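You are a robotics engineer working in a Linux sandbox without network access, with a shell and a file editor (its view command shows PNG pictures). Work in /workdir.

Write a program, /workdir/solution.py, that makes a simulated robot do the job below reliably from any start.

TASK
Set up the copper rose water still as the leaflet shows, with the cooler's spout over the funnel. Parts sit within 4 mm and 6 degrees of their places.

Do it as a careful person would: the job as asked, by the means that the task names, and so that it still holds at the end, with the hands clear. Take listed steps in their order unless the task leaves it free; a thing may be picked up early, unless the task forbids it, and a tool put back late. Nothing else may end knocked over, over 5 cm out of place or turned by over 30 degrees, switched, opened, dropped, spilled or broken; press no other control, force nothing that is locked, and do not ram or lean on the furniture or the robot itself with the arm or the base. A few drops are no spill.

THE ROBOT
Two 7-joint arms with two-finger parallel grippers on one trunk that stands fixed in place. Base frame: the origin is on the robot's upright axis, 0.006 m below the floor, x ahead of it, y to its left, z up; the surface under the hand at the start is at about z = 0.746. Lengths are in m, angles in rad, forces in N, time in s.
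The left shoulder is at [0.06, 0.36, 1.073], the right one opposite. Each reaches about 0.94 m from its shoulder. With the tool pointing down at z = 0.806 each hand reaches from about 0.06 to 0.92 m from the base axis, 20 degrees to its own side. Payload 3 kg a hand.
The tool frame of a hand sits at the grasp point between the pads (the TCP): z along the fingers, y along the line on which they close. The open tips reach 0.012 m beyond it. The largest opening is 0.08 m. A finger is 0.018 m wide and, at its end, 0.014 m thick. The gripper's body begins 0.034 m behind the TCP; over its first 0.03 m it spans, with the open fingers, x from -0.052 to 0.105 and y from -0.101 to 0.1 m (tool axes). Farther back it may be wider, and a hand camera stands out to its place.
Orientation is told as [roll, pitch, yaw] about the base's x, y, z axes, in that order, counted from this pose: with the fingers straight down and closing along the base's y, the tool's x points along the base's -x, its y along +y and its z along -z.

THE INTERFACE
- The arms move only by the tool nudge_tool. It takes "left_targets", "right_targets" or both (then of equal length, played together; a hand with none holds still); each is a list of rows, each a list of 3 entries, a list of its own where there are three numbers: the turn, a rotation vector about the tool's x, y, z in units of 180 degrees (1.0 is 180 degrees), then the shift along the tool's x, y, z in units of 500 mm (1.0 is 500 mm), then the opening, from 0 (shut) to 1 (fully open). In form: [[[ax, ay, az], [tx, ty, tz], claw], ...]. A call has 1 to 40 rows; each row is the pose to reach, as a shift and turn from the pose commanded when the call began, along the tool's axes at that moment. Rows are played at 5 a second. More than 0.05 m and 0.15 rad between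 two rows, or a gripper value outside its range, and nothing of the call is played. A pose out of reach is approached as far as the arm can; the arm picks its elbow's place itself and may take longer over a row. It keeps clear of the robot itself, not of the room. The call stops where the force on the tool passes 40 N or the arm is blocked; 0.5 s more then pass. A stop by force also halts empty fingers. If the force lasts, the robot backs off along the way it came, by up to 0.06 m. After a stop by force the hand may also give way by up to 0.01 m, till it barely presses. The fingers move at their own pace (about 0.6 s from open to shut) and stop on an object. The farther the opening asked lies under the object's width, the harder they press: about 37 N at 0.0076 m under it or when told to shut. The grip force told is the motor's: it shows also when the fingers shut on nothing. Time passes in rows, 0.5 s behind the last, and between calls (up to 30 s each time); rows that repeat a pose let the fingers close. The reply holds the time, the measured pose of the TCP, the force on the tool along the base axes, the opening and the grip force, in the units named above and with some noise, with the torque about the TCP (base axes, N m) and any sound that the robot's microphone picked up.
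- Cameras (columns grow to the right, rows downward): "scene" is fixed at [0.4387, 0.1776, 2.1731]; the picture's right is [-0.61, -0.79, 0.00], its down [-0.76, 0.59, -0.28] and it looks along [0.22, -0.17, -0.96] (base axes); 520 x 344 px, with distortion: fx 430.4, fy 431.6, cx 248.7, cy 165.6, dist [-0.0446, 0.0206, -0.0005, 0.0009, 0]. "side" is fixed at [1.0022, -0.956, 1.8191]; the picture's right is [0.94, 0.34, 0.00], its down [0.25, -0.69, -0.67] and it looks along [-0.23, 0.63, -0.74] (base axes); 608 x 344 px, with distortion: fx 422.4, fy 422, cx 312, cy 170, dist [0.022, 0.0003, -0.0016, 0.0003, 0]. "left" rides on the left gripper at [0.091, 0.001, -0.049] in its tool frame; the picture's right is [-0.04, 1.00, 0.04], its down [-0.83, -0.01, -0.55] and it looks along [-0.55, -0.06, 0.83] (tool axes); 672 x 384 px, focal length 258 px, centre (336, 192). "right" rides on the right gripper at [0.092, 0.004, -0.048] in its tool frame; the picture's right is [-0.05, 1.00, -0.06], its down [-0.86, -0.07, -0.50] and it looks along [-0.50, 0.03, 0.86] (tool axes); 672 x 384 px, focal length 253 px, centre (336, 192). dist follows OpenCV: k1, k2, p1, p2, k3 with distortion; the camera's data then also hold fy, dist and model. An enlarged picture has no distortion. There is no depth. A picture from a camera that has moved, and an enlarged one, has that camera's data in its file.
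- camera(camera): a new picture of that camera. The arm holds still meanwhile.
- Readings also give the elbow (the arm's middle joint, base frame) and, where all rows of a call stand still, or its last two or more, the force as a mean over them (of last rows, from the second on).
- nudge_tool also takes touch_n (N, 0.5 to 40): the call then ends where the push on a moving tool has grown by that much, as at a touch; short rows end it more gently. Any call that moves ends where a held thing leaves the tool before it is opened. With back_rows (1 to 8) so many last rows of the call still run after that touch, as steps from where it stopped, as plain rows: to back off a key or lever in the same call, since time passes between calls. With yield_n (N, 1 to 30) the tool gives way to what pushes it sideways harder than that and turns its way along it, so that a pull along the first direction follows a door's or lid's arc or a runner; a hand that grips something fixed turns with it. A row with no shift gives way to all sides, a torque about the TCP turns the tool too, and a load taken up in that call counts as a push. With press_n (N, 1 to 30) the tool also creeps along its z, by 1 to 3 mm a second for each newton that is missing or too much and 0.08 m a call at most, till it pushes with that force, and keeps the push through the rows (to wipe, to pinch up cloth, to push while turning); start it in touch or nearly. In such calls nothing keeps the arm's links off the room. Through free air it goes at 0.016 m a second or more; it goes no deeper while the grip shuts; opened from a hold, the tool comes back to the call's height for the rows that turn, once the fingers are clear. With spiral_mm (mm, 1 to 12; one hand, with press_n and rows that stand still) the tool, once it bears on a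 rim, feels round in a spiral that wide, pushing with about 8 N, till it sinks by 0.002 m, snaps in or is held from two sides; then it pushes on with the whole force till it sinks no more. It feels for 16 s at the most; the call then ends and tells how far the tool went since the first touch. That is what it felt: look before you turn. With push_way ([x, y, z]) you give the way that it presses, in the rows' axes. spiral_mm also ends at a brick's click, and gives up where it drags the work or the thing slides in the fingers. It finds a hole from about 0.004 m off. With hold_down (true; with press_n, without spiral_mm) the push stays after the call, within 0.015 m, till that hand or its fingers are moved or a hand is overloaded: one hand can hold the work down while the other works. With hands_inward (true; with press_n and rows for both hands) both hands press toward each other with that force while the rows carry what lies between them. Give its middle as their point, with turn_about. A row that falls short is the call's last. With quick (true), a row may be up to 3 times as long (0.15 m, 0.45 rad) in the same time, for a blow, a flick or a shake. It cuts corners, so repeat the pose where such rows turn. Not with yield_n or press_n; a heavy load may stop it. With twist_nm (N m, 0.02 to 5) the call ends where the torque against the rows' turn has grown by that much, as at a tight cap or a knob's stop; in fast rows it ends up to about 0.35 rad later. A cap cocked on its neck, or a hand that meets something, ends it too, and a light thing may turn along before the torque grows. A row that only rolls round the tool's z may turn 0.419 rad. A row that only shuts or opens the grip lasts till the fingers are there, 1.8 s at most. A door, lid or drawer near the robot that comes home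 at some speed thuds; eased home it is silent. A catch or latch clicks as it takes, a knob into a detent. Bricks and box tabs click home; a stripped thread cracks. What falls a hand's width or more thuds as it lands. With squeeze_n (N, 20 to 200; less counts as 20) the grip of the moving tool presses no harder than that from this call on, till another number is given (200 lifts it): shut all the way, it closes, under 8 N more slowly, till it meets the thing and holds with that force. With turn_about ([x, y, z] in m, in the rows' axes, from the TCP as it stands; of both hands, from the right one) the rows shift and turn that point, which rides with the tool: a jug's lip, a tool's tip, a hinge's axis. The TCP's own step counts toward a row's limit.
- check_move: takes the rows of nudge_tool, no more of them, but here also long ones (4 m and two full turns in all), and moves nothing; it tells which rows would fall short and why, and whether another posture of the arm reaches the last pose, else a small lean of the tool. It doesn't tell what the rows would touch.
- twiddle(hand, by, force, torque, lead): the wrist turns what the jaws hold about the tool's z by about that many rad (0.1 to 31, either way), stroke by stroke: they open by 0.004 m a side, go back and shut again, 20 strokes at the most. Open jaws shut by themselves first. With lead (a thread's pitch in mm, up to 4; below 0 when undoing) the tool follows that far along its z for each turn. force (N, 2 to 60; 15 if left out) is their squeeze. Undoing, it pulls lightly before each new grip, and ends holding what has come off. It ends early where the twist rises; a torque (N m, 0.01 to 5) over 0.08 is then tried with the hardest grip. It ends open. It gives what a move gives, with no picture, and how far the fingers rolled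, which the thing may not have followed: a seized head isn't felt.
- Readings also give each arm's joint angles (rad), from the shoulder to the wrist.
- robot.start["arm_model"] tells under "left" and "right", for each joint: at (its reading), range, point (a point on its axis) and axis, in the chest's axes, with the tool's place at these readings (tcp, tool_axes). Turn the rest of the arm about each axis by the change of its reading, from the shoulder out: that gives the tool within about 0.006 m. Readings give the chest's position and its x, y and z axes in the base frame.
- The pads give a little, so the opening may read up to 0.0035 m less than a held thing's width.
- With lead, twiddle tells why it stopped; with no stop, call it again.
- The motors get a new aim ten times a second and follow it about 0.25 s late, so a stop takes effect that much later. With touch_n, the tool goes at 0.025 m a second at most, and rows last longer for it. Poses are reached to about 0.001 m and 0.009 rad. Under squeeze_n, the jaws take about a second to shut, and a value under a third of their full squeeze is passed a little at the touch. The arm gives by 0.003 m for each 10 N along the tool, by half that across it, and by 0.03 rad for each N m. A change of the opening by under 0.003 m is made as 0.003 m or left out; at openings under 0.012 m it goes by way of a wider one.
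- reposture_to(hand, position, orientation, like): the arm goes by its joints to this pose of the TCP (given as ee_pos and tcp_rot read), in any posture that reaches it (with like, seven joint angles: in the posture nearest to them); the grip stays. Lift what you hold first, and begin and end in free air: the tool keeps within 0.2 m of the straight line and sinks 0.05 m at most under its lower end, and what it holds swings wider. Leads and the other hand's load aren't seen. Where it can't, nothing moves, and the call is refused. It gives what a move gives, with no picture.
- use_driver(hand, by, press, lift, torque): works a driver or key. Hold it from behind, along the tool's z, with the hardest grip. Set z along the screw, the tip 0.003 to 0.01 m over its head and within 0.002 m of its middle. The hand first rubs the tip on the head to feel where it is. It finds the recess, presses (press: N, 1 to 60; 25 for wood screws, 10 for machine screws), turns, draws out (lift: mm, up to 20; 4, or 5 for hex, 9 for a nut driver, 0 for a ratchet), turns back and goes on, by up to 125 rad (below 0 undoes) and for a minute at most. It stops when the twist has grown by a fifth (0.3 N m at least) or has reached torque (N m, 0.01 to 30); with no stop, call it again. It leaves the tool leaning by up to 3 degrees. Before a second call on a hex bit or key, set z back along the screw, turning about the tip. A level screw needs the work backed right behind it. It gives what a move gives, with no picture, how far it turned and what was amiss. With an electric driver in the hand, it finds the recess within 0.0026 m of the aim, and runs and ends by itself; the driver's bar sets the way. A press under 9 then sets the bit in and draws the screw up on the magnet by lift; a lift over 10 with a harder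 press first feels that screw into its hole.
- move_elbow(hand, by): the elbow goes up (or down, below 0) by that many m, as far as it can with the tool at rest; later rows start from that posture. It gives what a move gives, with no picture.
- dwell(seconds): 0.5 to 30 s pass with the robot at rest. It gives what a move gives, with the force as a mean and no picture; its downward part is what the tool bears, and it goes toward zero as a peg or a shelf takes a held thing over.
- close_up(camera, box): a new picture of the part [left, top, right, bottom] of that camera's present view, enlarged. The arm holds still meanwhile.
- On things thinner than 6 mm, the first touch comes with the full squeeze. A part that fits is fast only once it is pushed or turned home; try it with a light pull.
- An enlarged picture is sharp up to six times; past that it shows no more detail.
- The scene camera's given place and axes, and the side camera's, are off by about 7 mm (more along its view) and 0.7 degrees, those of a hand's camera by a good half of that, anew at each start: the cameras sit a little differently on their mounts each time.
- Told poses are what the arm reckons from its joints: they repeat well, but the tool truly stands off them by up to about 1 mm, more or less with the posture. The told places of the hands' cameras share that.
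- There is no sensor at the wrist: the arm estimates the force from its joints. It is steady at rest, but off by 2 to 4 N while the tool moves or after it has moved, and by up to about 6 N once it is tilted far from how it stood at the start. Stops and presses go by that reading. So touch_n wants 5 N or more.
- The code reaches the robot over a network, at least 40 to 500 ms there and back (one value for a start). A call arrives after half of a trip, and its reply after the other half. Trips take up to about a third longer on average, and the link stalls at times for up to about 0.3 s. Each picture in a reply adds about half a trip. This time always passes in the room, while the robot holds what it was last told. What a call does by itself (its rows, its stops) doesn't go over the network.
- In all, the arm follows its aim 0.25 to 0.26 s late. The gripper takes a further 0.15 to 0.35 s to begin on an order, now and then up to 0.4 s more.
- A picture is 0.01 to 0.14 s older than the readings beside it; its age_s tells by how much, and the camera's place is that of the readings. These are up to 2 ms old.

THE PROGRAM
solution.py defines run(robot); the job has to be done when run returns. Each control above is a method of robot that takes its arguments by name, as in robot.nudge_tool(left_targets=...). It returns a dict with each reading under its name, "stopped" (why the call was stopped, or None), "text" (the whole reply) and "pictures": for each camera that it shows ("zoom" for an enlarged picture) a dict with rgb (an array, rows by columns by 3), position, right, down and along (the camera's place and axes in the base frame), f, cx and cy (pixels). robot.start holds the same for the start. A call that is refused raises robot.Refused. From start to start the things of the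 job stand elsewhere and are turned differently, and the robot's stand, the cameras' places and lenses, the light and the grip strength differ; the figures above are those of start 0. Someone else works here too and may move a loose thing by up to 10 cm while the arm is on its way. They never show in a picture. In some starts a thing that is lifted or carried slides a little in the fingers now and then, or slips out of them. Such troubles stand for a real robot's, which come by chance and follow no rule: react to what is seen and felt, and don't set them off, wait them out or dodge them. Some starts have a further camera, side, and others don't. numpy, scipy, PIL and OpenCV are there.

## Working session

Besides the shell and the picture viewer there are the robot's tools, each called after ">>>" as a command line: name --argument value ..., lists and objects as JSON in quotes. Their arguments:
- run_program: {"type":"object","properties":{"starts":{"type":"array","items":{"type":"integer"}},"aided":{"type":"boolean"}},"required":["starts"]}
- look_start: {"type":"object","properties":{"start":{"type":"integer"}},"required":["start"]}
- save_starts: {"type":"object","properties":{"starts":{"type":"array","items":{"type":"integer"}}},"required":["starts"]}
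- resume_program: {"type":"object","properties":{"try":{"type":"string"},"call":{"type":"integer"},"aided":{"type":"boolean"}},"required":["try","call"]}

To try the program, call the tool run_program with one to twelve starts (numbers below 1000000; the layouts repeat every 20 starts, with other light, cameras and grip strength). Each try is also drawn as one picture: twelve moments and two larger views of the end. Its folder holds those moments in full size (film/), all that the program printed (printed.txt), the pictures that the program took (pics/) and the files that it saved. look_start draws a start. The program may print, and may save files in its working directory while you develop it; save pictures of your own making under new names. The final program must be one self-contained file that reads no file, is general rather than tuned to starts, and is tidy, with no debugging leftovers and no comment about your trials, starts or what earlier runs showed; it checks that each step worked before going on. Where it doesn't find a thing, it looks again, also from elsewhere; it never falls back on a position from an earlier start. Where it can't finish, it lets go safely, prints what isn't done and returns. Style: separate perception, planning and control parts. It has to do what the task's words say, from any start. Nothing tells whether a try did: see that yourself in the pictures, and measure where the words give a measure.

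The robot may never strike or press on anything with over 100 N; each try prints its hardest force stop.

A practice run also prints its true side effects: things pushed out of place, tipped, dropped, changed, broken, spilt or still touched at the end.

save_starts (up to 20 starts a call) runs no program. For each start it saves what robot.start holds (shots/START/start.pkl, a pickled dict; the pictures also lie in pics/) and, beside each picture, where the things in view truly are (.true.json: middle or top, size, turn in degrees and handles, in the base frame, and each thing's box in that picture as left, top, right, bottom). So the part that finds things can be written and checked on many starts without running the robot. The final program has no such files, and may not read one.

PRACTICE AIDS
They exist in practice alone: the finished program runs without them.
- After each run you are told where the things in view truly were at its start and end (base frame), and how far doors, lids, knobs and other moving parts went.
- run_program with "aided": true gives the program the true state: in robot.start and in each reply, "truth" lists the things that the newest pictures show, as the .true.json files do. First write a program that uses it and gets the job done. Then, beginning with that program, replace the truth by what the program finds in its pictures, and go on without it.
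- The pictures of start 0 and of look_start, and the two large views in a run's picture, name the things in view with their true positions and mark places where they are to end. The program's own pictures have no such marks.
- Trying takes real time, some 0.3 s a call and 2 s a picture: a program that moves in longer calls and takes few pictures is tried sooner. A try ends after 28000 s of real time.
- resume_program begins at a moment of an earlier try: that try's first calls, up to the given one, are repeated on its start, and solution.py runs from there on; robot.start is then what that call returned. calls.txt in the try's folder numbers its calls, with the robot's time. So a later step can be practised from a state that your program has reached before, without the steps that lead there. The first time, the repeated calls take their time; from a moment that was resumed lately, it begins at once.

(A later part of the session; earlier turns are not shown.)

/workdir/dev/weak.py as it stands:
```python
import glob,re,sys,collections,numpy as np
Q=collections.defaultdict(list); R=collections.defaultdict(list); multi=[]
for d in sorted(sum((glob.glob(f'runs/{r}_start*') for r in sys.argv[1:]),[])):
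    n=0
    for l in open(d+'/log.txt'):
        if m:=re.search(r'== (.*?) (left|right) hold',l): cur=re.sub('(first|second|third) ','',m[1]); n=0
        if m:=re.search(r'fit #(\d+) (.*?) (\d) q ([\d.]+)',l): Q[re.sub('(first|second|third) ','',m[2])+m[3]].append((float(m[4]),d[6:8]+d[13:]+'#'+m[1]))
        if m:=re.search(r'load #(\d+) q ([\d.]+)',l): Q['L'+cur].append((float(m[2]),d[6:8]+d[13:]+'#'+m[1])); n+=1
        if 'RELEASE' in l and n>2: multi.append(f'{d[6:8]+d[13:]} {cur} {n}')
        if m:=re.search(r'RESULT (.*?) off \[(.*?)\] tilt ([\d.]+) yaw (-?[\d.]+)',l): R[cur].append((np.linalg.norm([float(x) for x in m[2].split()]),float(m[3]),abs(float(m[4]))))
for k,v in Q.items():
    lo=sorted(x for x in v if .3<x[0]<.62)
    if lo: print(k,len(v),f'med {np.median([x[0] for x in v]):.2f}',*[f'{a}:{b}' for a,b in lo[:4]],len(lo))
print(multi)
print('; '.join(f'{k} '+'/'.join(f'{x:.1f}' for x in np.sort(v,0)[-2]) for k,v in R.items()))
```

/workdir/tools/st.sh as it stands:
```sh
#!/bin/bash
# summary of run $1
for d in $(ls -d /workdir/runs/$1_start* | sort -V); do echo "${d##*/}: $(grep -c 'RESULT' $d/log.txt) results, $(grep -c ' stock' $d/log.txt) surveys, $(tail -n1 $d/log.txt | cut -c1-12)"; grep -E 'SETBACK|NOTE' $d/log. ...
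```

>>> run_program --starts '[99,69,70,71,72,73,94,76]'

```text
start 99: the program ran to its end; ended at 1598 s after 710 calls; force stops 0; side effects: none; picture: runs/038_start99/film.png
truly, at the start (base frame, m): spirit burner middle [0.682, 0.221, 0.753], turned -90.0 degrees; tripod leg middle [0.606, 0.291, 0.783], turned 35.0 degrees; tripod leg middle [0.603, 0.249, 0.783], turned 24.0 degrees; tripod leg middle [0.601, 0.206, 0.783], turned 134.0 degrees; tripod ring middle [0.827, 0.239, 0.739], turned -114.0 degrees; copper boiler middle [0.822, 0.367, 0.768], turned -77.0 degrees; sieve plate middle [0.659, 0.11, 0.768], turned -95.0 degrees; copper column middle [0.693, 0.339, 0.764], turned -125.0 degrees; petal sieve middle [0.594, -0.07, 0.76], turned -75.0 degrees; copper dome middle [0.725, 0.431, 0.765], turned -97.0 degrees; wooden pillar middle [0.612, -0.423, 0.8], turned 129.0 degrees; blue phial middle [0.751, -0.428, 0.764], turned -102.0 degrees; small funnel middle [0.611, -0.357, 0.762], turned -72.0 degrees; copper cooler middle [0.621, -0.177, 0.77], turned -91.0 degrees; cooling coil middle [0.757, -0.256, 0.775], turned -108.0 degrees; swan neck pipe middle [0.881, -0.353, 0.785], turned 119.0 degrees
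truly, at the end (base frame, m): spirit burner middle [0.814, 0.025, 0.774], turned 165.0 degrees; tripod leg middle [0.785, 0.066, 0.783], turned 152.0 degrees; tripod leg middle [0.862, 0.03, 0.783], turned 111.0 degrees; tripod leg middle [0.792, -0.02, 0.783], turned 176.0 degrees; tripod ring middle [0.809, 0.018, 0.82], turned 155.0 degrees; copper boiler middle [0.812, 0.026, 0.848], turned -138.0 degrees; sieve plate middle [0.812, 0.025, 0.852], turned 101.0 degrees; copper column middle [0.812, 0.025, 0.9], turned 21.0 degrees; petal sieve middle [0.812, 0.025, 0.917], turned 30.0 degrees; copper dome middle [0.813, 0.026, 0.948], turned 67.0 degrees; wooden pillar middle [0.823, -0.092, 0.798], turned 82.0 degrees; blue phial middle [0.828, -0.151, 0.784], turned -127.0 degrees; small funnel middle [0.829, -0.152, 0.819], turned -129.0 degrees; copper cooler middle [0.825, -0.109, 0.88], turned -85.0 degrees; cooling coil middle [0.825, -0.091, 0.9], turned -132.0 degrees; swan neck pipe middle [0.819, -0.033, 0.975], turned -84.0 degrees
Setback: the left hand was stopped on its way.
The still is set up.

start 69: the program ran to its end; ended at 2538 s after 969 calls; force stops 0; side effects: none; picture: runs/038_start69/film.png
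truly, at the start (base frame, m): spirit burner middle [0.721, 0.112, 0.763], turned -60.0 degrees; tripod leg middle [0.813, -0.432, 0.793], turned -171.0 degrees; tripod leg middle [0.812, -0.475, 0.793], turned 113.0 degrees; tripod leg middle [0.81, -0.519, 0.793], turned 49.0 degrees; tripod ring middle [0.835, 0.099, 0.748], turned -94.0 degrees; copper boiler middle [0.904, 0.279, 0.778], turned -103.0 degrees; sieve plate middle [0.712, 0.316, 0.778], turned -99.0 degrees; copper column middle [0.752, 0.219, 0.774], turned -88.0 degrees; petal sieve middle [0.638, -0.146, 0.77], turned -67.0 degrees; copper dome middle [0.718, -0.553, 0.774], turned -98.0 degrees; wooden pillar middle [0.625, 0.187, 0.81], turned -10.0 degrees; blue phial middle [0.667, -0.462, 0.774], turned -115.0 degrees; small funnel middle [0.623, 0.119, 0.772], turned 102.0 degrees; copper cooler middle [0.68, -0.363, 0.78], turned -100.0 degrees; cooling coil middle [0.609, -0.034, 0.785], turned -115.0 degrees; swan neck pipe middle [0.586, -0.339, 0.796], turned -117.0 degrees
truly, at the end (base frame, m): spirit burner middle [0.802, -0.056, 0.784], turned 153.0 degrees; tripod leg middle [0.789, -0.008, 0.793], turned 144.0 degrees; tripod leg middle [0.767, -0.092, 0.793], turned 141.0 degrees; tripod leg middle [0.851, -0.069, 0.793], turned -15.0 degrees; tripod ring middle [0.801, -0.049, 0.832], turned 15.0 degrees; copper boiler middle [0.804, -0.058, 0.86], turned -140.0 degrees; sieve plate middle [0.805, -0.058, 0.863], turned 56.0 degrees; copper column middle [0.803, -0.057, 0.913], turned 32.0 degrees; petal sieve middle [0.803, -0.057, 0.93], turned 145.0 degrees; copper dome middle [0.804, -0.057, 0.962], turned 97.0 degrees; wooden pillar middle [0.772, -0.175, 0.808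], turned 18.0 degrees; blue phial middle [0.757, -0.233, 0.795], turned -143.0 degrees; small funnel middle [0.758, -0.232, 0.83], turned 99.0 degrees; copper cooler middle [0.768, -0.192, 0.893], turned -104.0 degrees; cooling coil middle [0.772, -0.174, 0.913], turned -154.0 degrees; swan neck pipe middle [0.787, -0.116, 0.989], turned -105.0 degrees
Setback: the burner is not where it was.
Setback: the right hand was stopped on its way.
Setback: the column slipped out of the fingers.
The still is set up.

start 70: the program ran to its end; ended at 1955 s after 849 calls; force stops 0; side effects: none; picture: runs/038_start70/film.png
truly, at the start (base frame, m): spirit burner middle [0.691, 0.407, 0.76], turned -110.0 degrees; tripod leg middle [0.901, -0.324, 0.79], turned 102.0 degrees; tripod leg middle [0.894, -0.281, 0.79], turned 98.0 degrees; tripod leg middle [0.887, -0.237, 0.79], turned -141.0 degrees; tripod ring middle [0.771, 0.278, 0.745], turned -95.0 degrees; copper boiler middle [0.852, 0.42, 0.775], turned -51.0 degrees; sieve plate middle [0.601, 0.082, 0.775], turned -56.0 degrees; copper column middle [0.673, 0.184, 0.771], turned -51.0 degrees; petal sieve middle [0.614, 0.369, 0.767], turned -74.0 degrees; copper dome middle [0.616, -0.04, 0.772], turned -137.0 degrees; wooden pillar middle [0.637, -0.386, 0.808], turned 78.0 degrees; blue phial middle [0.746, -0.447, 0.771], turned -90.0 degrees; small funnel middle [0.652, -0.319, 0.769], turned -150.0 degrees; copper cooler middle [0.637, -0.134, 0.777], turned -93.0 degrees; cooling coil middle [0.797, -0.27, 0.782], turned -43.0 degrees; swan neck pipe middle [0.578, 0.234, 0.793], turned -99.0 degrees
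truly, at the end (base frame, m): spirit burner middle [0.756, 0.031, 0.781], turned -31.0 degrees; tripod leg middle [0.737, -0.017, 0.79], turned -151.0 degrees; tripod leg middle [0.723, 0.07, 0.79], turned 110.0 degrees; tripod leg middle [0.805, 0.039, 0.79], turned -93.0 degrees; tripod ring middle [0.75, 0.036, 0.829], turned 39.0 degrees; copper boiler middle [0.755, 0.03, 0.858], turned -53.0 degrees; sieve plate middle [0.756, 0.031, 0.861], turned -146.0 degrees; copper column middle [0.754, 0.03, 0.911], turned 15.0 degrees; petal sieve middle [0.755, 0.03, 0.929], turned 125.0 degrees; copper dome middle [0.755, 0.03, 0.961], turned -108.0 degrees; wooden pillar middle [0.775, -0.091, 0.806], turned 140.0 degrees; blue phial middle [0.785, -0.151, 0.792], turned -131.0 degrees; small funnel middle [0.786, -0.151, 0.827], turned 122.0 degrees; copper cooler middle [0.778, -0.108, 0.891], turned -81.0 degrees; cooling coil middle [0.776, -0.091, 0.912], turned -44.0 degrees; swan neck pipe middle [0.765, -0.031, 0.989], turned -80.0 degrees
Setback: the ring is not where it was.
Setback: the left hand was stopped on its way.
Setback: the sieve plate is not where it was.
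Setback: the right hand has no free way.
Setback: the right hand has no free way.
The still is set up.

start 71: the program ran to its end; ended at 1509 s after 651 calls; force stops 0; side effects: none; picture: runs/038_start71/film.png
truly, at the start (base frame, m): spirit burner middle [0.682, 0.372, 0.75], turned -99.0 degrees; tripod leg middle [0.615, 0.188, 0.779], turned 167.0 degrees; tripod leg middle [0.625, 0.147, 0.779], turned -34.0 degrees; tripod leg middle [0.636, 0.105, 0.779], turned 130.0 degrees; tripod ring middle [0.887, 0.114, 0.736], turned -74.0 degrees; copper boiler middle [0.663, 0.013, 0.765], turned -90.0 degrees; sieve plate middle [0.74, 0.102, 0.765], turned -95.0 degrees; copper column middle [0.924, 0.26, 0.761], turned -123.0 degrees; petal sieve middle [0.638, -0.235, 0.757], turned -94.0 degrees; copper dome middle [0.731, 0.193, 0.762], turned -97.0 degrees; wooden pillar middle [0.6, -0.495, 0.797], turned 156.0 degrees; blue phial middle [0.74, -0.55, 0.761], turned -97.0 degrees; small funnel middle [0.588, -0.43, 0.759], turned -13.0 degrees; copper cooler middle [0.711, -0.329, 0.767], turned -131.0 degrees; cooling coil middle [0.758, -0.442, 0.771], turned -129.0 degrees; swan neck pipe middle [0.846, -0.487, 0.782], turned 82.0 degrees
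truly, at the end (base frame, m): spirit burner middle [0.848, -0.053, 0.771], turned 52.0 degrees; tripod leg middle [0.846, -0.004, 0.779], turned -117.0 degrees; tripod leg middle [0.804, -0.079, 0.779], turned -27.0 degrees; tripod leg middle [0.89, -0.077, 0.779], turned 18.0 degrees; tripod ring middle [0.854, -0.057, 0.817], turned -119.0 degrees; copper boiler middle [0.847, -0.053, 0.845], turned 103.0 degrees; sieve plate middle [0.847, -0.052, 0.848], turned -64.0 degrees; copper column middle [0.846, -0.053, 0.897], turned -131.0 degrees; petal sieve middle [0.846, -0.053, 0.914], turned 117.0 degrees; copper dome middle [0.847, -0.052, 0.945], turned 3.0 degrees; wooden pillar middle [0.79, -0.157, 0.795], turned -174.0 degrees; blue phial middle [0.761, -0.208, 0.781], turned -116.0 degrees; small funnel middle [0.762, -0.208, 0.815], turned 67.0 degrees; copper cooler middle [0.781, -0.171, 0.877], turned -119.0 degrees; cooling coil middle [0.79, -0.156, 0.897], turned -118.0 degrees; swan neck pipe middle [0.818, -0.105, 0.971], turned -118.0 degrees
Setback: the boiler is not where it was.
The still is set up.

start 72: the program ran to its end; ended at 1727 s after 703 calls; force stops 0; side effects: none; picture: runs/038_start72/film.png
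truly, at the start (base frame, m): spirit burner middle [0.715, 0.211, 0.751], turned -101.0 degrees; tripod leg middle [0.637, 0.223, 0.781], turned -39.0 degrees; tripod leg middle [0.625, 0.181, 0.781], turned -20.0 degrees; tripod leg middle [0.613, 0.139, 0.781], turned 94.0 degrees; tripod ring middle [0.846, 0.22, 0.736], turned -68.0 degrees; copper boiler middle [0.887, 0.361, 0.766], turned -93.0 degrees; sieve plate middle [0.604, 0.344, 0.766], turned -80.0 degrees; copper column middle [0.583, -0.075, 0.761], turned -97.0 degrees; petal sieve middle [0.738, 0.39, 0.758], turned -114.0 degrees; copper dome middle [0.623, 0.021, 0.762], turned -94.0 degrees; wooden pillar middle [0.668, -0.36, 0.798], turned -46.0 degrees; blue phial middle [0.722, -0.418, 0.761], turned -63.0 degrees; small funnel middle [0.638, -0.299, 0.759], turned -33.0 degrees; copper cooler middle [0.724, -0.302, 0.768], turned -85.0 degrees; cooling coil middle [0.672, -0.481, 0.773], turned -85.0 degrees; swan neck pipe middle [0.827, -0.389, 0.784], turned 87.0 degrees
truly, at the end (base frame, m): spirit burner middle [0.805, 0.023, 0.772], turned 61.0 degrees; tripod leg middle [0.855, 0.025, 0.781], turned 69.0 degrees; tripod leg middle [0.781, -0.021, 0.781], turned 8.0 degrees; tripod leg middle [0.777, 0.067, 0.781], turned 3.0 degrees; tripod ring middle [0.812, 0.024, 0.82], turned -87.0 degrees; copper boiler middle [0.805, 0.023, 0.848], turned -110.0 degrees; sieve plate middle [0.804, 0.023, 0.852], turned 128.0 degrees; copper column middle [0.805, 0.022, 0.902], turned -145.0 degrees; copper dome middle [0.805, 0.022, 0.952], turned 69.0 degrees; wooden pillar middle [0.81, -0.099, 0.797], turned 84.0 degrees; blue phial middle [0.812, -0.16, 0.783], turned -144.0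 degrees; small funnel middle [0.813, -0.161, 0.818], turned 49.0 degrees; copper cooler middle [0.811, -0.116, 0.882], turned -88.0 degrees; cooling coil middle [0.811, -0.098, 0.902], turned -123.0 degrees; swan neck pipe middle [0.808, -0.038, 0.979], turned -87.0 degrees; thermometer middle [0.807, -0.017, 1.025], turned -130.0 degrees
Setback: the sieve plate slipped out of the fingers.
Setback: the funnel slipped out of the fingers.
The still is set up.

start 73: the program ran to its end; ended at 1511 s after 606 calls; force stops 0; side effects: none; picture: runs/038_start73/film.png
truly, at the start (base frame, m): spirit burner middle [0.673, 0.081, 0.765], turned -96.0 degrees; tripod leg middle [0.766, -0.396, 0.795], turned -91.0 degrees; tripod leg middle [0.749, -0.355, 0.795], turned -109.0 degrees; tripod leg middle [0.732, -0.314, 0.795], turned 115.0 degrees; tripod ring middle [0.846, 0.156, 0.75], turned -91.0 degrees; copper boiler middle [0.854, 0.287, 0.78], turned -97.0 degrees; sieve plate middle [0.612, 0.004, 0.78], turned -91.0 degrees; copper column middle [0.733, -0.539, 0.775], turned -108.0 degrees; petal sieve middle [0.709, 0.22, 0.772], turned -74.0 degrees; copper dome middle [0.61, 0.266, 0.776], turned -94.0 degrees; wooden pillar middle [0.91, -0.404, 0.813], turned -10.0 degrees; blue phial middle [0.618, -0.078, 0.775], turned -110.0 degrees; small funnel middle [0.881, -0.467, 0.773], turned -9.0 degrees; copper cooler middle [0.618, 0.127, 0.782], turned 60.0 degrees; cooling coil middle [0.646, -0.419, 0.787], turned -78.0 degrees; swan neck pipe middle [0.589, -0.247, 0.798], turned -86.0 degrees
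truly, at the end (base frame, m): spirit burner middle [0.779, -0.01, 0.786], turned 66.0 degrees; tripod leg middle [0.768, 0.04, 0.795], turned 159.0 degrees; tripod leg middle [0.74, -0.044, 0.795], turned -90.0 degrees; tripod leg middle [0.827, -0.025, 0.795], turned -135.0 degrees; tripod ring middle [0.787, -0.013, 0.835], turned -108.0 degrees; copper boiler middle [0.78, -0.01, 0.863], turned -108.0 degrees; sieve plate middle [0.779, -0.011, 0.867], turned 111.0 degrees; copper column middle [0.78, -0.01, 0.917], turned -96.0 degrees; petal sieve middle [0.78, -0.01, 0.935], turned 88.0 degrees; copper dome middle [0.78, -0.01, 0.968], turned 69.0 degrees; wooden pillar middle [0.742, -0.127, 0.811], turned 127.0 degrees; blue phial middle [0.723, -0.186, 0.797], turned -118.0 degrees; small funnel middle [0.723, -0.186, 0.833], turned 48.0 degrees; copper cooler middle [0.737, -0.145, 0.897], turned -107.0 degrees; cooling coil middle [0.742, -0.128, 0.918], turned -55.0 degrees; swan neck pipe middle [0.761, -0.069, 0.995], turned -108.0 degrees
The still is set up.

start 94: the program ran to its end; ended at 1561 s after 684 calls; force stops 0; side effects: none; picture: runs/038_start94/film.png
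truly, at the start (base frame, m): spirit burner middle [0.648, 0.23, 0.768], turned -55.0 degrees; tripod leg middle [0.67, 0.129, 0.798], turned -97.0 degrees; tripod leg middle [0.644, 0.093, 0.798], turned 78.0 degrees; tripod leg middle [0.618, 0.057, 0.798], turned -114.0 degrees; tripod ring middle [0.886, 0.102, 0.753], turned -106.0 degrees; copper boiler middle [0.889, 0.218, 0.784], turned -123.0 degrees; sieve plate middle [0.633, -0.026, 0.784], turned -93.0 degrees; copper column middle [0.773, 0.079, 0.779], turned -89.0 degrees; petal sieve middle [0.621, -0.167, 0.775], turned -114.0 degrees; copper dome middle [0.621, -0.473, 0.78], turned -102.0 degrees; wooden pillar middle [0.649, -0.377, 0.816], turned -32.0 degrees; blue phial middle [0.703, -0.503, 0.779], turned -81.0 degrees; small funnel middle [0.626, -0.312, 0.777], turned 38.0 degrees; copper cooler middle [0.726, -0.404, 0.785], turned -119.0 degrees; cooling coil middle [0.729, 0.191, 0.79], turned -122.0 degrees; swan neck pipe middle [0.834, -0.522, 0.801], turned 67.0 degrees
truly, at the end (base frame, m): spirit burner middle [0.841, -0.099, 0.79], turned -86.0 degrees; tripod leg middle [0.884, -0.126, 0.798], turned -120.0 degrees; tripod leg middle [0.841, -0.049, 0.798], turned -178.0 degrees; tripod leg middle [0.796, -0.125, 0.798], turned -110.0 degrees; tripod ring middle [0.848, -0.104, 0.837], turned -121.0 degrees; copper boiler middle [0.84, -0.099, 0.866], turned 148.0 degrees; sieve plate middle [0.841, -0.099, 0.87], turned 67.0 degrees; copper column middle [0.84, -0.1, 0.92], turned 170.0 degrees; petal sieve middle [0.84, -0.1, 0.937], turned 75.0 degrees; copper dome middle [0.84, -0.099, 0.969], turned 142.0 degrees; wooden pillar middle [0.779, -0.205, 0.814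], turned -13.0 degrees; blue phial middle [0.746, -0.258, 0.8], turned -163.0 degrees; small funnel middle [0.747, -0.258, 0.836], turned 107.0 degrees; copper cooler middle [0.77, -0.22, 0.9], turned -121.0 degrees; cooling coil middle [0.779, -0.205, 0.92], turned -54.0 degrees; swan neck pipe middle [0.809, -0.152, 0.997], turned -120.0 degrees
Setback: the left hand was stopped on its way.
The still is set up.

start 76: the program ran to its end; ended at 1486 s after 658 calls; force stops 0; side effects: none; picture: runs/038_start76/film.png
truly, at the start (base frame, m): spirit burner middle [0.689, -0.093, 0.764], turned -100.0 degrees; tripod leg middle [0.596, 0.281, 0.793], turned 25.0 degrees; tripod leg middle [0.604, 0.24, 0.793], turned 63.0 degrees; tripod leg middle [0.613, 0.199, 0.793], turned -146.0 degrees; tripod ring middle [0.845, 0.285, 0.75], turned -98.0 degrees; copper boiler middle [0.905, 0.431, 0.779], turned -58.0 degrees; sieve plate middle [0.611, 0.109, 0.779], turned -66.0 degrees; copper column middle [0.697, 0.376, 0.774], turned -69.0 degrees; petal sieve middle [0.839, -0.421, 0.77], turned -116.0 degrees; copper dome middle [0.622, 0.385, 0.775], turned -124.0 degrees; wooden pillar middle [0.652, -0.152, 0.81], turned -150.0 degrees; blue phial middle [0.696, 0.225, 0.774], turned -94.0 degrees; small funnel middle [0.696, -0.2, 0.772], turned -174.0 degrees; copper cooler middle [0.8, -0.212, 0.78], turned -74.0 degrees; cooling coil middle [0.81, -0.304, 0.785], turned -66.0 degrees; swan neck pipe middle [0.925, -0.311, 0.796], turned -103.0 degrees
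truly, at the end (base frame, m): spirit burner middle [0.839, 0.1, 0.785], turned 17.0 degrees; tripod leg middle [0.819, 0.055, 0.793], turned -129.0 degrees; tripod leg middle [0.809, 0.139, 0.793], turned -70.0 degrees; tripod leg middle [0.887, 0.106, 0.793], turned 87.0 degrees; tripod ring middle [0.846, 0.101, 0.83], turned -83.0 degrees; copper boiler middle [0.839, 0.1, 0.858], turned -51.0 degrees; sieve plate middle [0.838, 0.099, 0.861], turned 142.0 degrees; copper column middle [0.839, 0.099, 0.909], turned 98.0 degrees; petal sieve middle [0.839, 0.099, 0.926], turned -159.0 degrees; copper dome middle [0.839, 0.099, 0.957], turned 43.0 degrees; wooden pillar middle [0.852, -0.016, 0.808], turned 160.0 degrees; blue phial middle [0.86, -0.075, 0.795], turned -127.0 degrees; small funnel middle [0.861, -0.075, 0.829], turned -70.0 degrees; copper cooler middle [0.854, -0.033, 0.89], turned -84.0 degrees; cooling coil middle [0.852, -0.017, 0.91], turned -129.0 degrees; swan neck pipe middle [0.845, 0.04, 0.983], turned -83.0 degrees
Setback: the cooler is not where it was.
The still is set up.
```

```bash
cd /workdir && tools/st.sh 038 2>&1 | cut -c1-220 | head -90
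```

```text
038_start69: 18 results, 8 surveys, 2001 end
 263 SETBACK the burner is not where it was
 354   NOTE fallen #9 BURNER q 0.84 [741.5 134.  762. ] tilt 1
 488 NOTE SLIPOUT second leg c194 [ 848.4 -291.   859. ]
 488 SETBACK the right hand was stopped on its way
 569   NOTE fallen #33 LEG q 0.91 [ 867.3 -277.1  749.8] tilt 90
 631 NOTE PUSH second leg [ 867.3 -277.1  749.8] > [ 821.4 -315.7  749.8]
 729   NOTE fallen #40 LEG q 0.85 [ 848.  -281.   749.7] tilt 90
 780 NOTE PUSH second leg [ 848.  -281.   749.7] > [ 818.  -332.9  749.7]
 887   NOTE fallen #47 LEG q 0.92 [ 838.2 -287.   749.1] tilt 90
 938 NOTE PUSH second leg [ 838.2 -287.   749.1] > [ 808.2 -339.   749.1]
1043   NOTE fallen #53 LEG q 0.89 [ 820.4 -293.6  749.4] tilt 90
1349 NOTE SLIPOUT column c604 [752.3 219.  826.6]
1349 SETBACK the column slipped out of the fingers
1451   NOTE fallen #110 COLUMN q 0.75 [749.2 223.2 773.1] tilt 0
038_start70: 18 results, 7 surveys, 1551 end
 410 SETBACK the ring is not where it was
 487   NOTE fallen #43 RING q 0.80 [705.6 278.6 745.2] tilt 0
 617 NOTE SLIPOUT sieve plate c308 [631.6  56.4 916.4]
 617 SETBACK the left hand was stopped on its way
 695   NOTE fallen #69 PLATE q 0.79 [691.3  76.2 766. ] tilt 85
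 794 SETBACK the sieve plate is not where it was
 892   NOTE fallen #86 PLATE q 0.72 [756.1  31.  860.9] tilt 0
1272 SETBACK the right hand has no free way
1333 SETBACK the right hand has no free way
038_start71: 17 results, 3 surveys, 1239 end
 307 SETBACK the boiler is not where it was
 412   NOTE fallen #17 BOILER q 0.77 [632.  -61.7 765.4] tilt 0
038_start72: 17 results, 4 surveys, 1408 end
 541 NOTE SLIPOUT sieve plate c245 [605.6 343.6 824.8]
 541 SETBACK the sieve plate slipped out of the fingers
 636   NOTE fallen #57 PLATE q 0.88 [604.4 343.9 766.4] tilt 0
 970 NOTE SLIPOUT funnel c475 [ 636.  -298.   805.3]
 971 SETBACK the funnel slipped out of the fingers
1059   NOTE fallen #112 FUNNEL q 0.78 [ 636.7 -298.9  759.5] tilt 1
038_start73: 17 results, 2 surveys, 1217 end
038_start76: 17 results, 3 surveys, 1272 end
 304   load #15 q 0.88 rot [0.6 1.5 0. ] foot [ 1.5 -0.1  3.2] tilt [ 1.2 -0.2] NOTE first leg slid
 845 SETBACK the cooler is not where it was
 972   NOTE fallen #119 COOLER q 0.79 [ 855.1 -161.5  779.9] tilt 0
038_start94: 19 results, 3 surveys, 1343 end
 572 NOTE SLIPOUT boiler c272 [908.1  48.3 867.1]
 572 SETBACK the left hand was stopped on its way
 686   NOTE fallen #64 BOILER q 0.86 [919.8 119.1 782.9] tilt 0
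 965 NOTE SLIPOUT phial c470 [ 703.8 -503.7  820.2]
 966   load #110 q 0.70 rot [ 3.  -0.1  0. ] foot [ -0.4   6.4 -31.2] tilt [-0.3 -3. ] NOTE phial slid
 972   load #111 q 0.78 rot [-1.6  2.5 -0. ] foot [-3.9 -2.5  1. ] tilt [2.6 1.7] NOTE phial slid
038_start99: 18 results, 4 surveys, 1349 end
 290   NOTE fallen #2 LEG q 0.73 [603.6 248.6 782.5] tilt 0
 316   NOTE fallen #3 LEG q 0.74 [606.4 290.9 782.5] tilt 0
 343   NOTE fallen #4 LEG q 0.72 [600.7 205.9 782.4] tilt 0
 728 NOTE SLIPOUT petal sieve c377 [622.7 -57.9 819.4]
 728 SETBACK the left hand was stopped on its way
 825   NOTE fallen #84 PETALS q 0.71 [612.6 -58.3 759.8] tilt 0
1202   load #149 q 0.90 rot [ 1.1 -0.2  1.6] foot [-0.9  2.   1.5] tilt [-0.5 -1.3] NOTE pipe slid
```

```bash
cd /workdir && python dev/weak.py 038 2>&1 | cut -c1-200 | head -50; cat tools/st.sh; cat tools/sq.sh; ls runs | tail -12
```

```text
sieve plate2 9 med 0.87 0.37:38t70#84 1
['38t73 leg 3', '38t76 leg 6', '38t99 leg 3', '38t99 phial 3']
Traceback (most recent call last):
  File "/workdir/dev/weak.py", line 15, in <module>
    print('; '.join(f'{k} '+'/'.join(f'{x:.1f}' for x in np.sort(v,0)[-2]) for k,v in R.items()))
          ~~~~~~~~~^^^^^^^^^^^^^^^^^^^^^^^^^^^^^^^^^^^^^^^^^^^^^^^^^^^^^^^^^^^^^^^^^^^^^^^^^^^^^
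  File "/workdir/dev/weak.py", line 15, in <genexpr>
    print('; '.join(f'{k} '+'/'.join(f'{x:.1f}' for x in np.sort(v,0)[-2]) for k,v in R.items()))
                                                         ~~~~~~~~~~~~^^^^
IndexError: index -2 is out of bounds for axis 0 with size 1
#!/bin/bash
# summary of run $1
for d in $(ls -d /workdir/runs/$1_start* | sort -V); do echo "${d##*/}: $(grep -c 'RESULT' $d/log.txt) results, $(grep -c ' stock' $d/log.txt) surveys, $(tail -n1 $d/log.txt | cut -c1-12)"; grep -E 'SETBACK|NOTE' $d/log.txt | cut -c1-120; done
#!/bin/bash
# sq.sh RUNDIR FROMREGEX TOREGEX : condensed log between
awk -v a="$2" -v b="$3" '$0~a{f=1} f{print} $0~b{if(f) exit}' /workdir/runs/$1/log.txt | sed -E 's/ q \[[^]]*\]//; s/^ *[0-9]+ +//; s/ +/ /g; s/ t[0-9]+ / /; s/stopped in row [0-9]+ \([a-z ]*\)://; s/\{.touch_n.: ([0-9]+)\}/T\1/' | cut -c1-140
037_start78
037_start79
037_start86
037_start97
038_start69
038_start70
038_start71
038_start72
038_start73
038_start76
038_start94
038_start99
```

```bash
cd /workdir && for s in 69 70 71 72 73 76 94 99; do echo "== $s"; grep -E 'RESULT.*(thermo|petal)' runs/038_start$s/log.txt | cut -c1-140; cat runs/038_start$s/printed.txt | tail -n 3 | cut -c1-160; done; awk '$1>=1200 && $1<=1400' runs/038_start70/log.txt | sed -E 's/ q \[[^]]*\]//; s/ +/ /g' | cut -c1-150 | head -70
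```

```text
== 69
1554   RESULT petal sieve off [-0.1  0.5  0.3] tilt 0.2 yaw 0.0 q 0.84
1935   RESULT thermometer off [0.5 0.3 0.4] tilt 0.3 yaw 0.0 q 0.96
Setback: the right hand was stopped on its way.
Setback: the column slipped out of the fingers.
The still is set up.
== 70
 988   RESULT petal sieve off [2.4 0.8 0.6] tilt 2.3 yaw 0.0 q 0.77
1492   RESULT thermometer off [ 0.1 -0.1 -0.3] tilt 0.3 yaw 0.0 q 0.88
Setback: the right hand has no free way.
Setback: the right hand has no free way.
The still is set up.
== 71
 791   RESULT petal sieve off [-0.5 -0.2 -0.2] tilt 0.1 yaw 0.0 q 0.98
1176   RESULT thermometer off [ 0.5 -1.2  0.4] tilt 2.6 yaw 0.0 q 0.82
Setback: the boiler is not where it was.
The still is set up.
== 72
 776   RESULT petal sieve off [-0.7  0.4 -0.4] tilt 0.1 yaw -0.0 q 0.98
1329   RESULT thermometer off [ 0.1  1.  -0.3] tilt 0.4 yaw 0.0 q 0.73
Setback: the sieve plate slipped out of the fingers.
Setback: the funnel slipped out of the fingers.
The still is set up.
== 73
 688   RESULT petal sieve off [ 2.5 -0.7  0.6] tilt 2.6 yaw 0.0 q 0.80
1148   RESULT thermometer off [ 0.4 -0.1 -0.2] tilt 0.2 yaw 0.0 q 0.95
The still is set up.
== 76
 654   RESULT petal sieve off [ 0.4  0.2 -0.7] tilt 0.1 yaw 0.0 q 0.90
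1212   RESULT thermometer off [-0.1  0.5 -0.2] tilt 0.2 yaw 0.0 q 0.97
Setback: the cooler is not where it was.
The still is set up.
== 94
 886   RESULT petal sieve off [ 0.1 -0.   0. ] tilt 0.1 yaw 0.0 q 0.98
1275   RESULT thermometer off [0.3 0.2 0.1] tilt 0.3 yaw 0.0 q 0.94
Setback: the left hand was stopped on its way.
The still is set up.
== 99
 884   RESULT petal sieve off [-0.5  0.2  0.2] tilt 0.1 yaw -0.0 q 0.98
1274   RESULT thermometer off [ 0.  -1.  -0.1] tilt 0.5 yaw -0.0 q 0.87
Setback: the left hand was stopped on its way.
The still is set up.
1200 mv c632 t1456 r n10 [775.4 -90.4 951.3] [ 0.2 -0.5 -41. ] F [-0.3 1.6 -0.8] w 70.5 
1201 mv c633 t1458 r n7 [ 792.1 -105.7 1010. ] [ 0.2 -0.5 -41. ] F [-0.4 0.5 0.3] w 70.5 
1202 fit #143 cooler 2 q 0.88 d [ 0.3 -0.1 -0.5] at [775.2 -90.1 891.6] tilt [ 0.2 -0.2] yaw -80.4
1205 mv c635 t1463 r n14 [ 770.1 -73.8 1055.3] [ 0.1 -8.2 -85.8] F [-1.7 1. 0.4] w 80.0 
1207 mv c637 t1468 r n19 [ 756.2 -90.8 1055.1] [-0.1 -8.7 0.3] F [-0.5 1.4 -0.2] w 80.0 
1210 mv c639 t1472 r n19 [ 774.4 -110.1 1055. ] [-0.1 -8.8 86.4] F [0.3 3.1 0. ] w 80.0 
1212 fit #144 cooler 3 q 0.75 d [0.1 0.1 0.4] at [775.3 -90. 892. ] tilt [ 0.1 -0.1] yaw -80.6
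1212 RESULT cooler off [ 0.3 0. -0.1] tilt 0.1 yaw -0.1 q 0.75
1212 plan #145
1212 == coil right hold 0 cost 2.2 pitch,yaw [ -6. -30.] 
1214 mv c641 t1478 r n13 [ 777.9 -124.6 1055.6] [ 0.2 -6.8 12.5] F [-0.3 3.5 -0.7] w 80.0 
1216 mv c642 t1480 r n12 [ 780.2 -133.7 1021.6] [ 0.2 -6.1 -30.1] F [-1.1 1.5 1. ] w 80.0 
1217 mv c644 t1483 r n8 [ 807.5 -76.5 1022. ] [ 0.2 -6.1 -30.2] F [-0.3 -0.5 0.5] w 80.0 
1219 fit #146 cooler 2 q 0.90 d [-0.2 -0.1 0.4] at [775.1 -90.1 892.4] tilt [ 0.2 -0. ] yaw -80.9
1222 mv c647 t1489 r n16 [ 807.6 -274.3 901.7] [ 0.3 -6.1 -29.6] F [-0.9 1.2 0.2] w 80.0 
1223 mv c648 t1490 r n4 {'touch_n': 15} [ 806. -274.1 902.7] [ -0.2 -5.9 -30. ] F [-0.3 1.3 -0.2] w 80.0 
1223 fit #147 coil 1 q 0.80 d [-0.4 -0.4 0.7] at [ 795.8 -268.8 783. ] tilt [0. 0.] yaw 0.0
1225 mv c650 t1493 r n7 [ 795.4 -268.3 871.1] [ -0.2 -5.9 -30. ] F [-0.1 0.7 -0.3] w 37.1 
1226 fit #148 coil 1 q 0.79 d [-0. 0.2 -0.1] at [ 795.8 -268.6 782.9] tilt [0. 0.] yaw 0.0
1227 mv c653 t1497 r n14 {'touch_n': 10} [ 795.4 -268.1 821.5] [ -0.2 -5.9 -30. ] F [0.9 1. 0.3] w 37.1 
1228 fit #149 coil 1 q 0.75 d [ 0.1 -0.3 -0.7] at [ 795.9 -268.8 782.2] tilt [0. 0.] yaw 0.0
1229 mv c655 t1499 r n4 {'touch_n': 10} [ 795.4 -268.6 821.3] [ -0.2 -5.9 -30. ] F [ 0.6 1.7 -0.2] w 37.1 
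1231 mv c656 t1501 r n5 [ 795.5 -268.6 821.3] [ -0.2 -5.9 -30. ] F [ 0.7 1.7 -0.1] w 18.6 
1234 mv c657 t1504 r n9 [ 795. -268.4 850.4] [ -0.2 -5.9 -30. ] F [-0.6 2.6 -2.2] w 18.6 
1235 load #150 q 0.78 rot [ 0.4 0.4 -0. ] foot [ 0.1 0.1 -0.3] tilt [ 0.4 -0.4] 
1241 mv c659 t1508 r n17 [ 774.8 -88.8 1034.9] [ -0.4 -6.5 -30.5] F [-0.5 0.5 -2.4] w 18.6 
1242 load #151 q 0.76 rot [-0.2 -0.3 0. ] foot [ 0.8 -0.4 -0.1] tilt [-0.4 0.2] 
1245 mv c661 t1511 r n9 {'touch_n': 7} [ 774.8 -88.9 1013.9] [ -0.3 -6. -30.6] F [-2.3 2.3 -1.1] w 18.6 
1250 mv c662 t1516 r n19 {'touch_n': 7} [774.4 -89.2 976.1] [ -0.3 -6. -30.6] F [-0.1 1.6 1.5] w 18.6 
1257 mv c663 t1520 r n19 {'touch_n': 7} [774.8 -89.1 951.4] [ -0.3 -6. -30.6] F [-1.2 2.8 0.5] w 18.6 STOP stopped in row 17 (right hand): the force o
1257 RELEASE off [ 1.1 0.2 -1. ] F [-1.2 2.8 0.5]
1260 mv c664 t1522 r n5 [774.8 -89. 951.4] [ -0.3 -6. -30.6] F [-1.3 3. 0.3] w 29.6 
1261 mv c666 t1525 r n10 [774.7 -89.1 991.3] [ -0.3 -6. -30.6] F [-1.7 2.6 -0.5] w 29.6 
1262 mv c667 t1527 r n8 [ 785.5 -95.2 1057.7] [ -0.3 -6. -30.6] F [-0.3 0.5 -0.3] w 29.6 
1263 fit #152 coil 2 q 0.86 d [ 0.6 0.4 -0.9] at [775.7 -89.7 937.4] tilt [ 0.2 -0.1] yaw -0.6
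1263 RESULT coil off [ 0.4 0.5 -0.9] tilt 0.2 yaw -0.0 q 0.83
1263 plan #153
1263 == pipe right hold 0 cost 2.4 pitch,yaw [-12. 21.] 
1265 mv c669 t1532 r n17 [ 783.8 11.1 1087.8] [ 0. -11.9 40.1] F [-0.4 0.9 -1. ] w 80.0 
1266 mv c671 t1534 r n8 [ 743.8 66.8 1088.3] [ 0. -12. 40.1] F [ 0.3 -0.5 -1.1] w 80.0 
1267 fit #154 dome 2 q 0.90 d [-0.2 0.4 0.6] at [754.3 30.5 961.9] tilt [ 0.1 -0.1] yaw 29.2
1269 mv c673 t1538 r n14 [ 810.3 -105.8 1049.2] [ 0. -12. 40.1] F [0. 3.4 0.1] w 80.0 
1270 mv c675 t1541 r n8 [ 765.8 -52.4 1048.8] [ 0. -12. 40.1] F [0.1 1.3 0.2] w 80.0 
1271 fit #155 coil 2 q 0.77 d [-0.1 0.4 0.5] at [775.6 -89.3 937.9] tilt [-0. -0.1] yaw -0.6
1272 SETBACK the right hand has no free way
1274 mv c678 t1546 r n14 {'touch_n': 14} [ 765.4 -52.9 1109.1] [ 0. -12. 40.1] F [-0.4 0.5 -0.9] w 80.0 
1276 mv c679 t1551 r n22 [ 600.2 -380.2 1029.9] [ 0.1 -0.1 -0.1] F [-0.4 1.3 0. ] w 80.0 
1279 mv c681 t1556 r n20 [ 740.6 -419.4 1029.9] [ 0.1 8.8 90.1] F [-1.7 2.5 -0.6] w 80.0 
1282 mv c683 t1560 r n19 [ 760.5 -320. 1029.6] [ 0. 20.1 172. ] F [0.4 0. 0.2] w 80.0 
1284 mv c685 t1565 r n21 [ 680.2 -179.9 1030. ] [ 0.1 -0.1 74.7] F [-1.4 0.3 0.1] w 80.0 
1287 mv c687 t1570 r n17 [ 619.7 -140.1 1029.7] [-0.1 -0.3 -0.1] F [-1. 0. -2.4] w 80.0 
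1289 mv c689 t1574 r n16 [ 720.4 -179.4 1030. ] [ -0.1 -0.1 -68.7] F [-0.7 0. -0.9] w 80.0 
1292 mv c691 t1579 r n22 [ 450.3 -360.2 1329.6] [ 0. -0.1 0.2] F [-1.8 3.3 -1.2] w 80.0 
1292 posture c692 [ 450.1 -359.9 1330.1] 
1295 mv c693 t1586 l n19 [ 600.4 260.3 1030.7] [ 0. -0.1 -0.1] F [-1. 0. 1.9] w 80.0 
1297 mv c695 t1590 l n20 [ 740.5 299.4 1030.5] [ 0.1 8.6 -90. ] F [-0.7 0.6 1.8] w 80.0 
1300 mv c697 t1595 l n19 [ 760.6 199.2 1030.5] [ -0.2 20. -172. ] F [-1. -0.7 1.1] w 80.0 
1303 mv c699 t1600 l n21 [ 680.2 59.8 1030.1] [ 0.1 0.3 -74.6] F [0.5 0.8 2.2] w 80.0 
1305 mv c701 t1605 l n17 [ 619.3 19.8 1030.4] [ 0. -0.1 -0.2] F [-0.6 1. 2.1] w 80.0 
1308 mv c703 t1609 l n16 [ 719.9 59.2 1030. ] [ 0. -0.1 68.8] F [-0.7 -0.4 2.1] w 80.0 
1314 stock #156 scale 0.9769 level 0.7408 missing []
1314 plan #157
1314 == pipe right hold 0 cost 2.4 pitch,yaw [-12. 21.] 
1320 mv c705 t1620 l n24 [ 450. 359.7 1329.7] [-0.1 -0.1 -0.2] F [ 0.2 -0.5 3.2] w 80.0 
1321 posture c706 [ 449.9 360.1 1329.9] 
1322 mv c707 t1625 r n13 [ 651.2 -138. 1197.5] [ 0.1 -7.1 23.9] F [-1.7 0.8 0.4] w 80.0 
1324 mv c708 t1628 r n12 [ 785.1 9.4 1088.7] [ 0. -11.9 39.7] F [-0.6 1.7 -1.6] w 80.0 
1325 mv c709 t1629 r n4 {'touch_n': 15} [ 784.4 11.5 1088.8] [ 0. -11.9 40.2] F [ 0.5 1.6 -1.5] w 80.0 
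1327 mv c711 t1632 r n8 [ 744.5 67. 1088.8] [ 0. -11.9 40.2] F [ 0.3 1.3 -0.4] w 80.0 
1328 fit #158 dome 2 q 0.90 d [ 0.2 -0.3 0.2] at [754.5 30.2 962.1] tilt [ 0.1 -0.1] yaw 29.2
```

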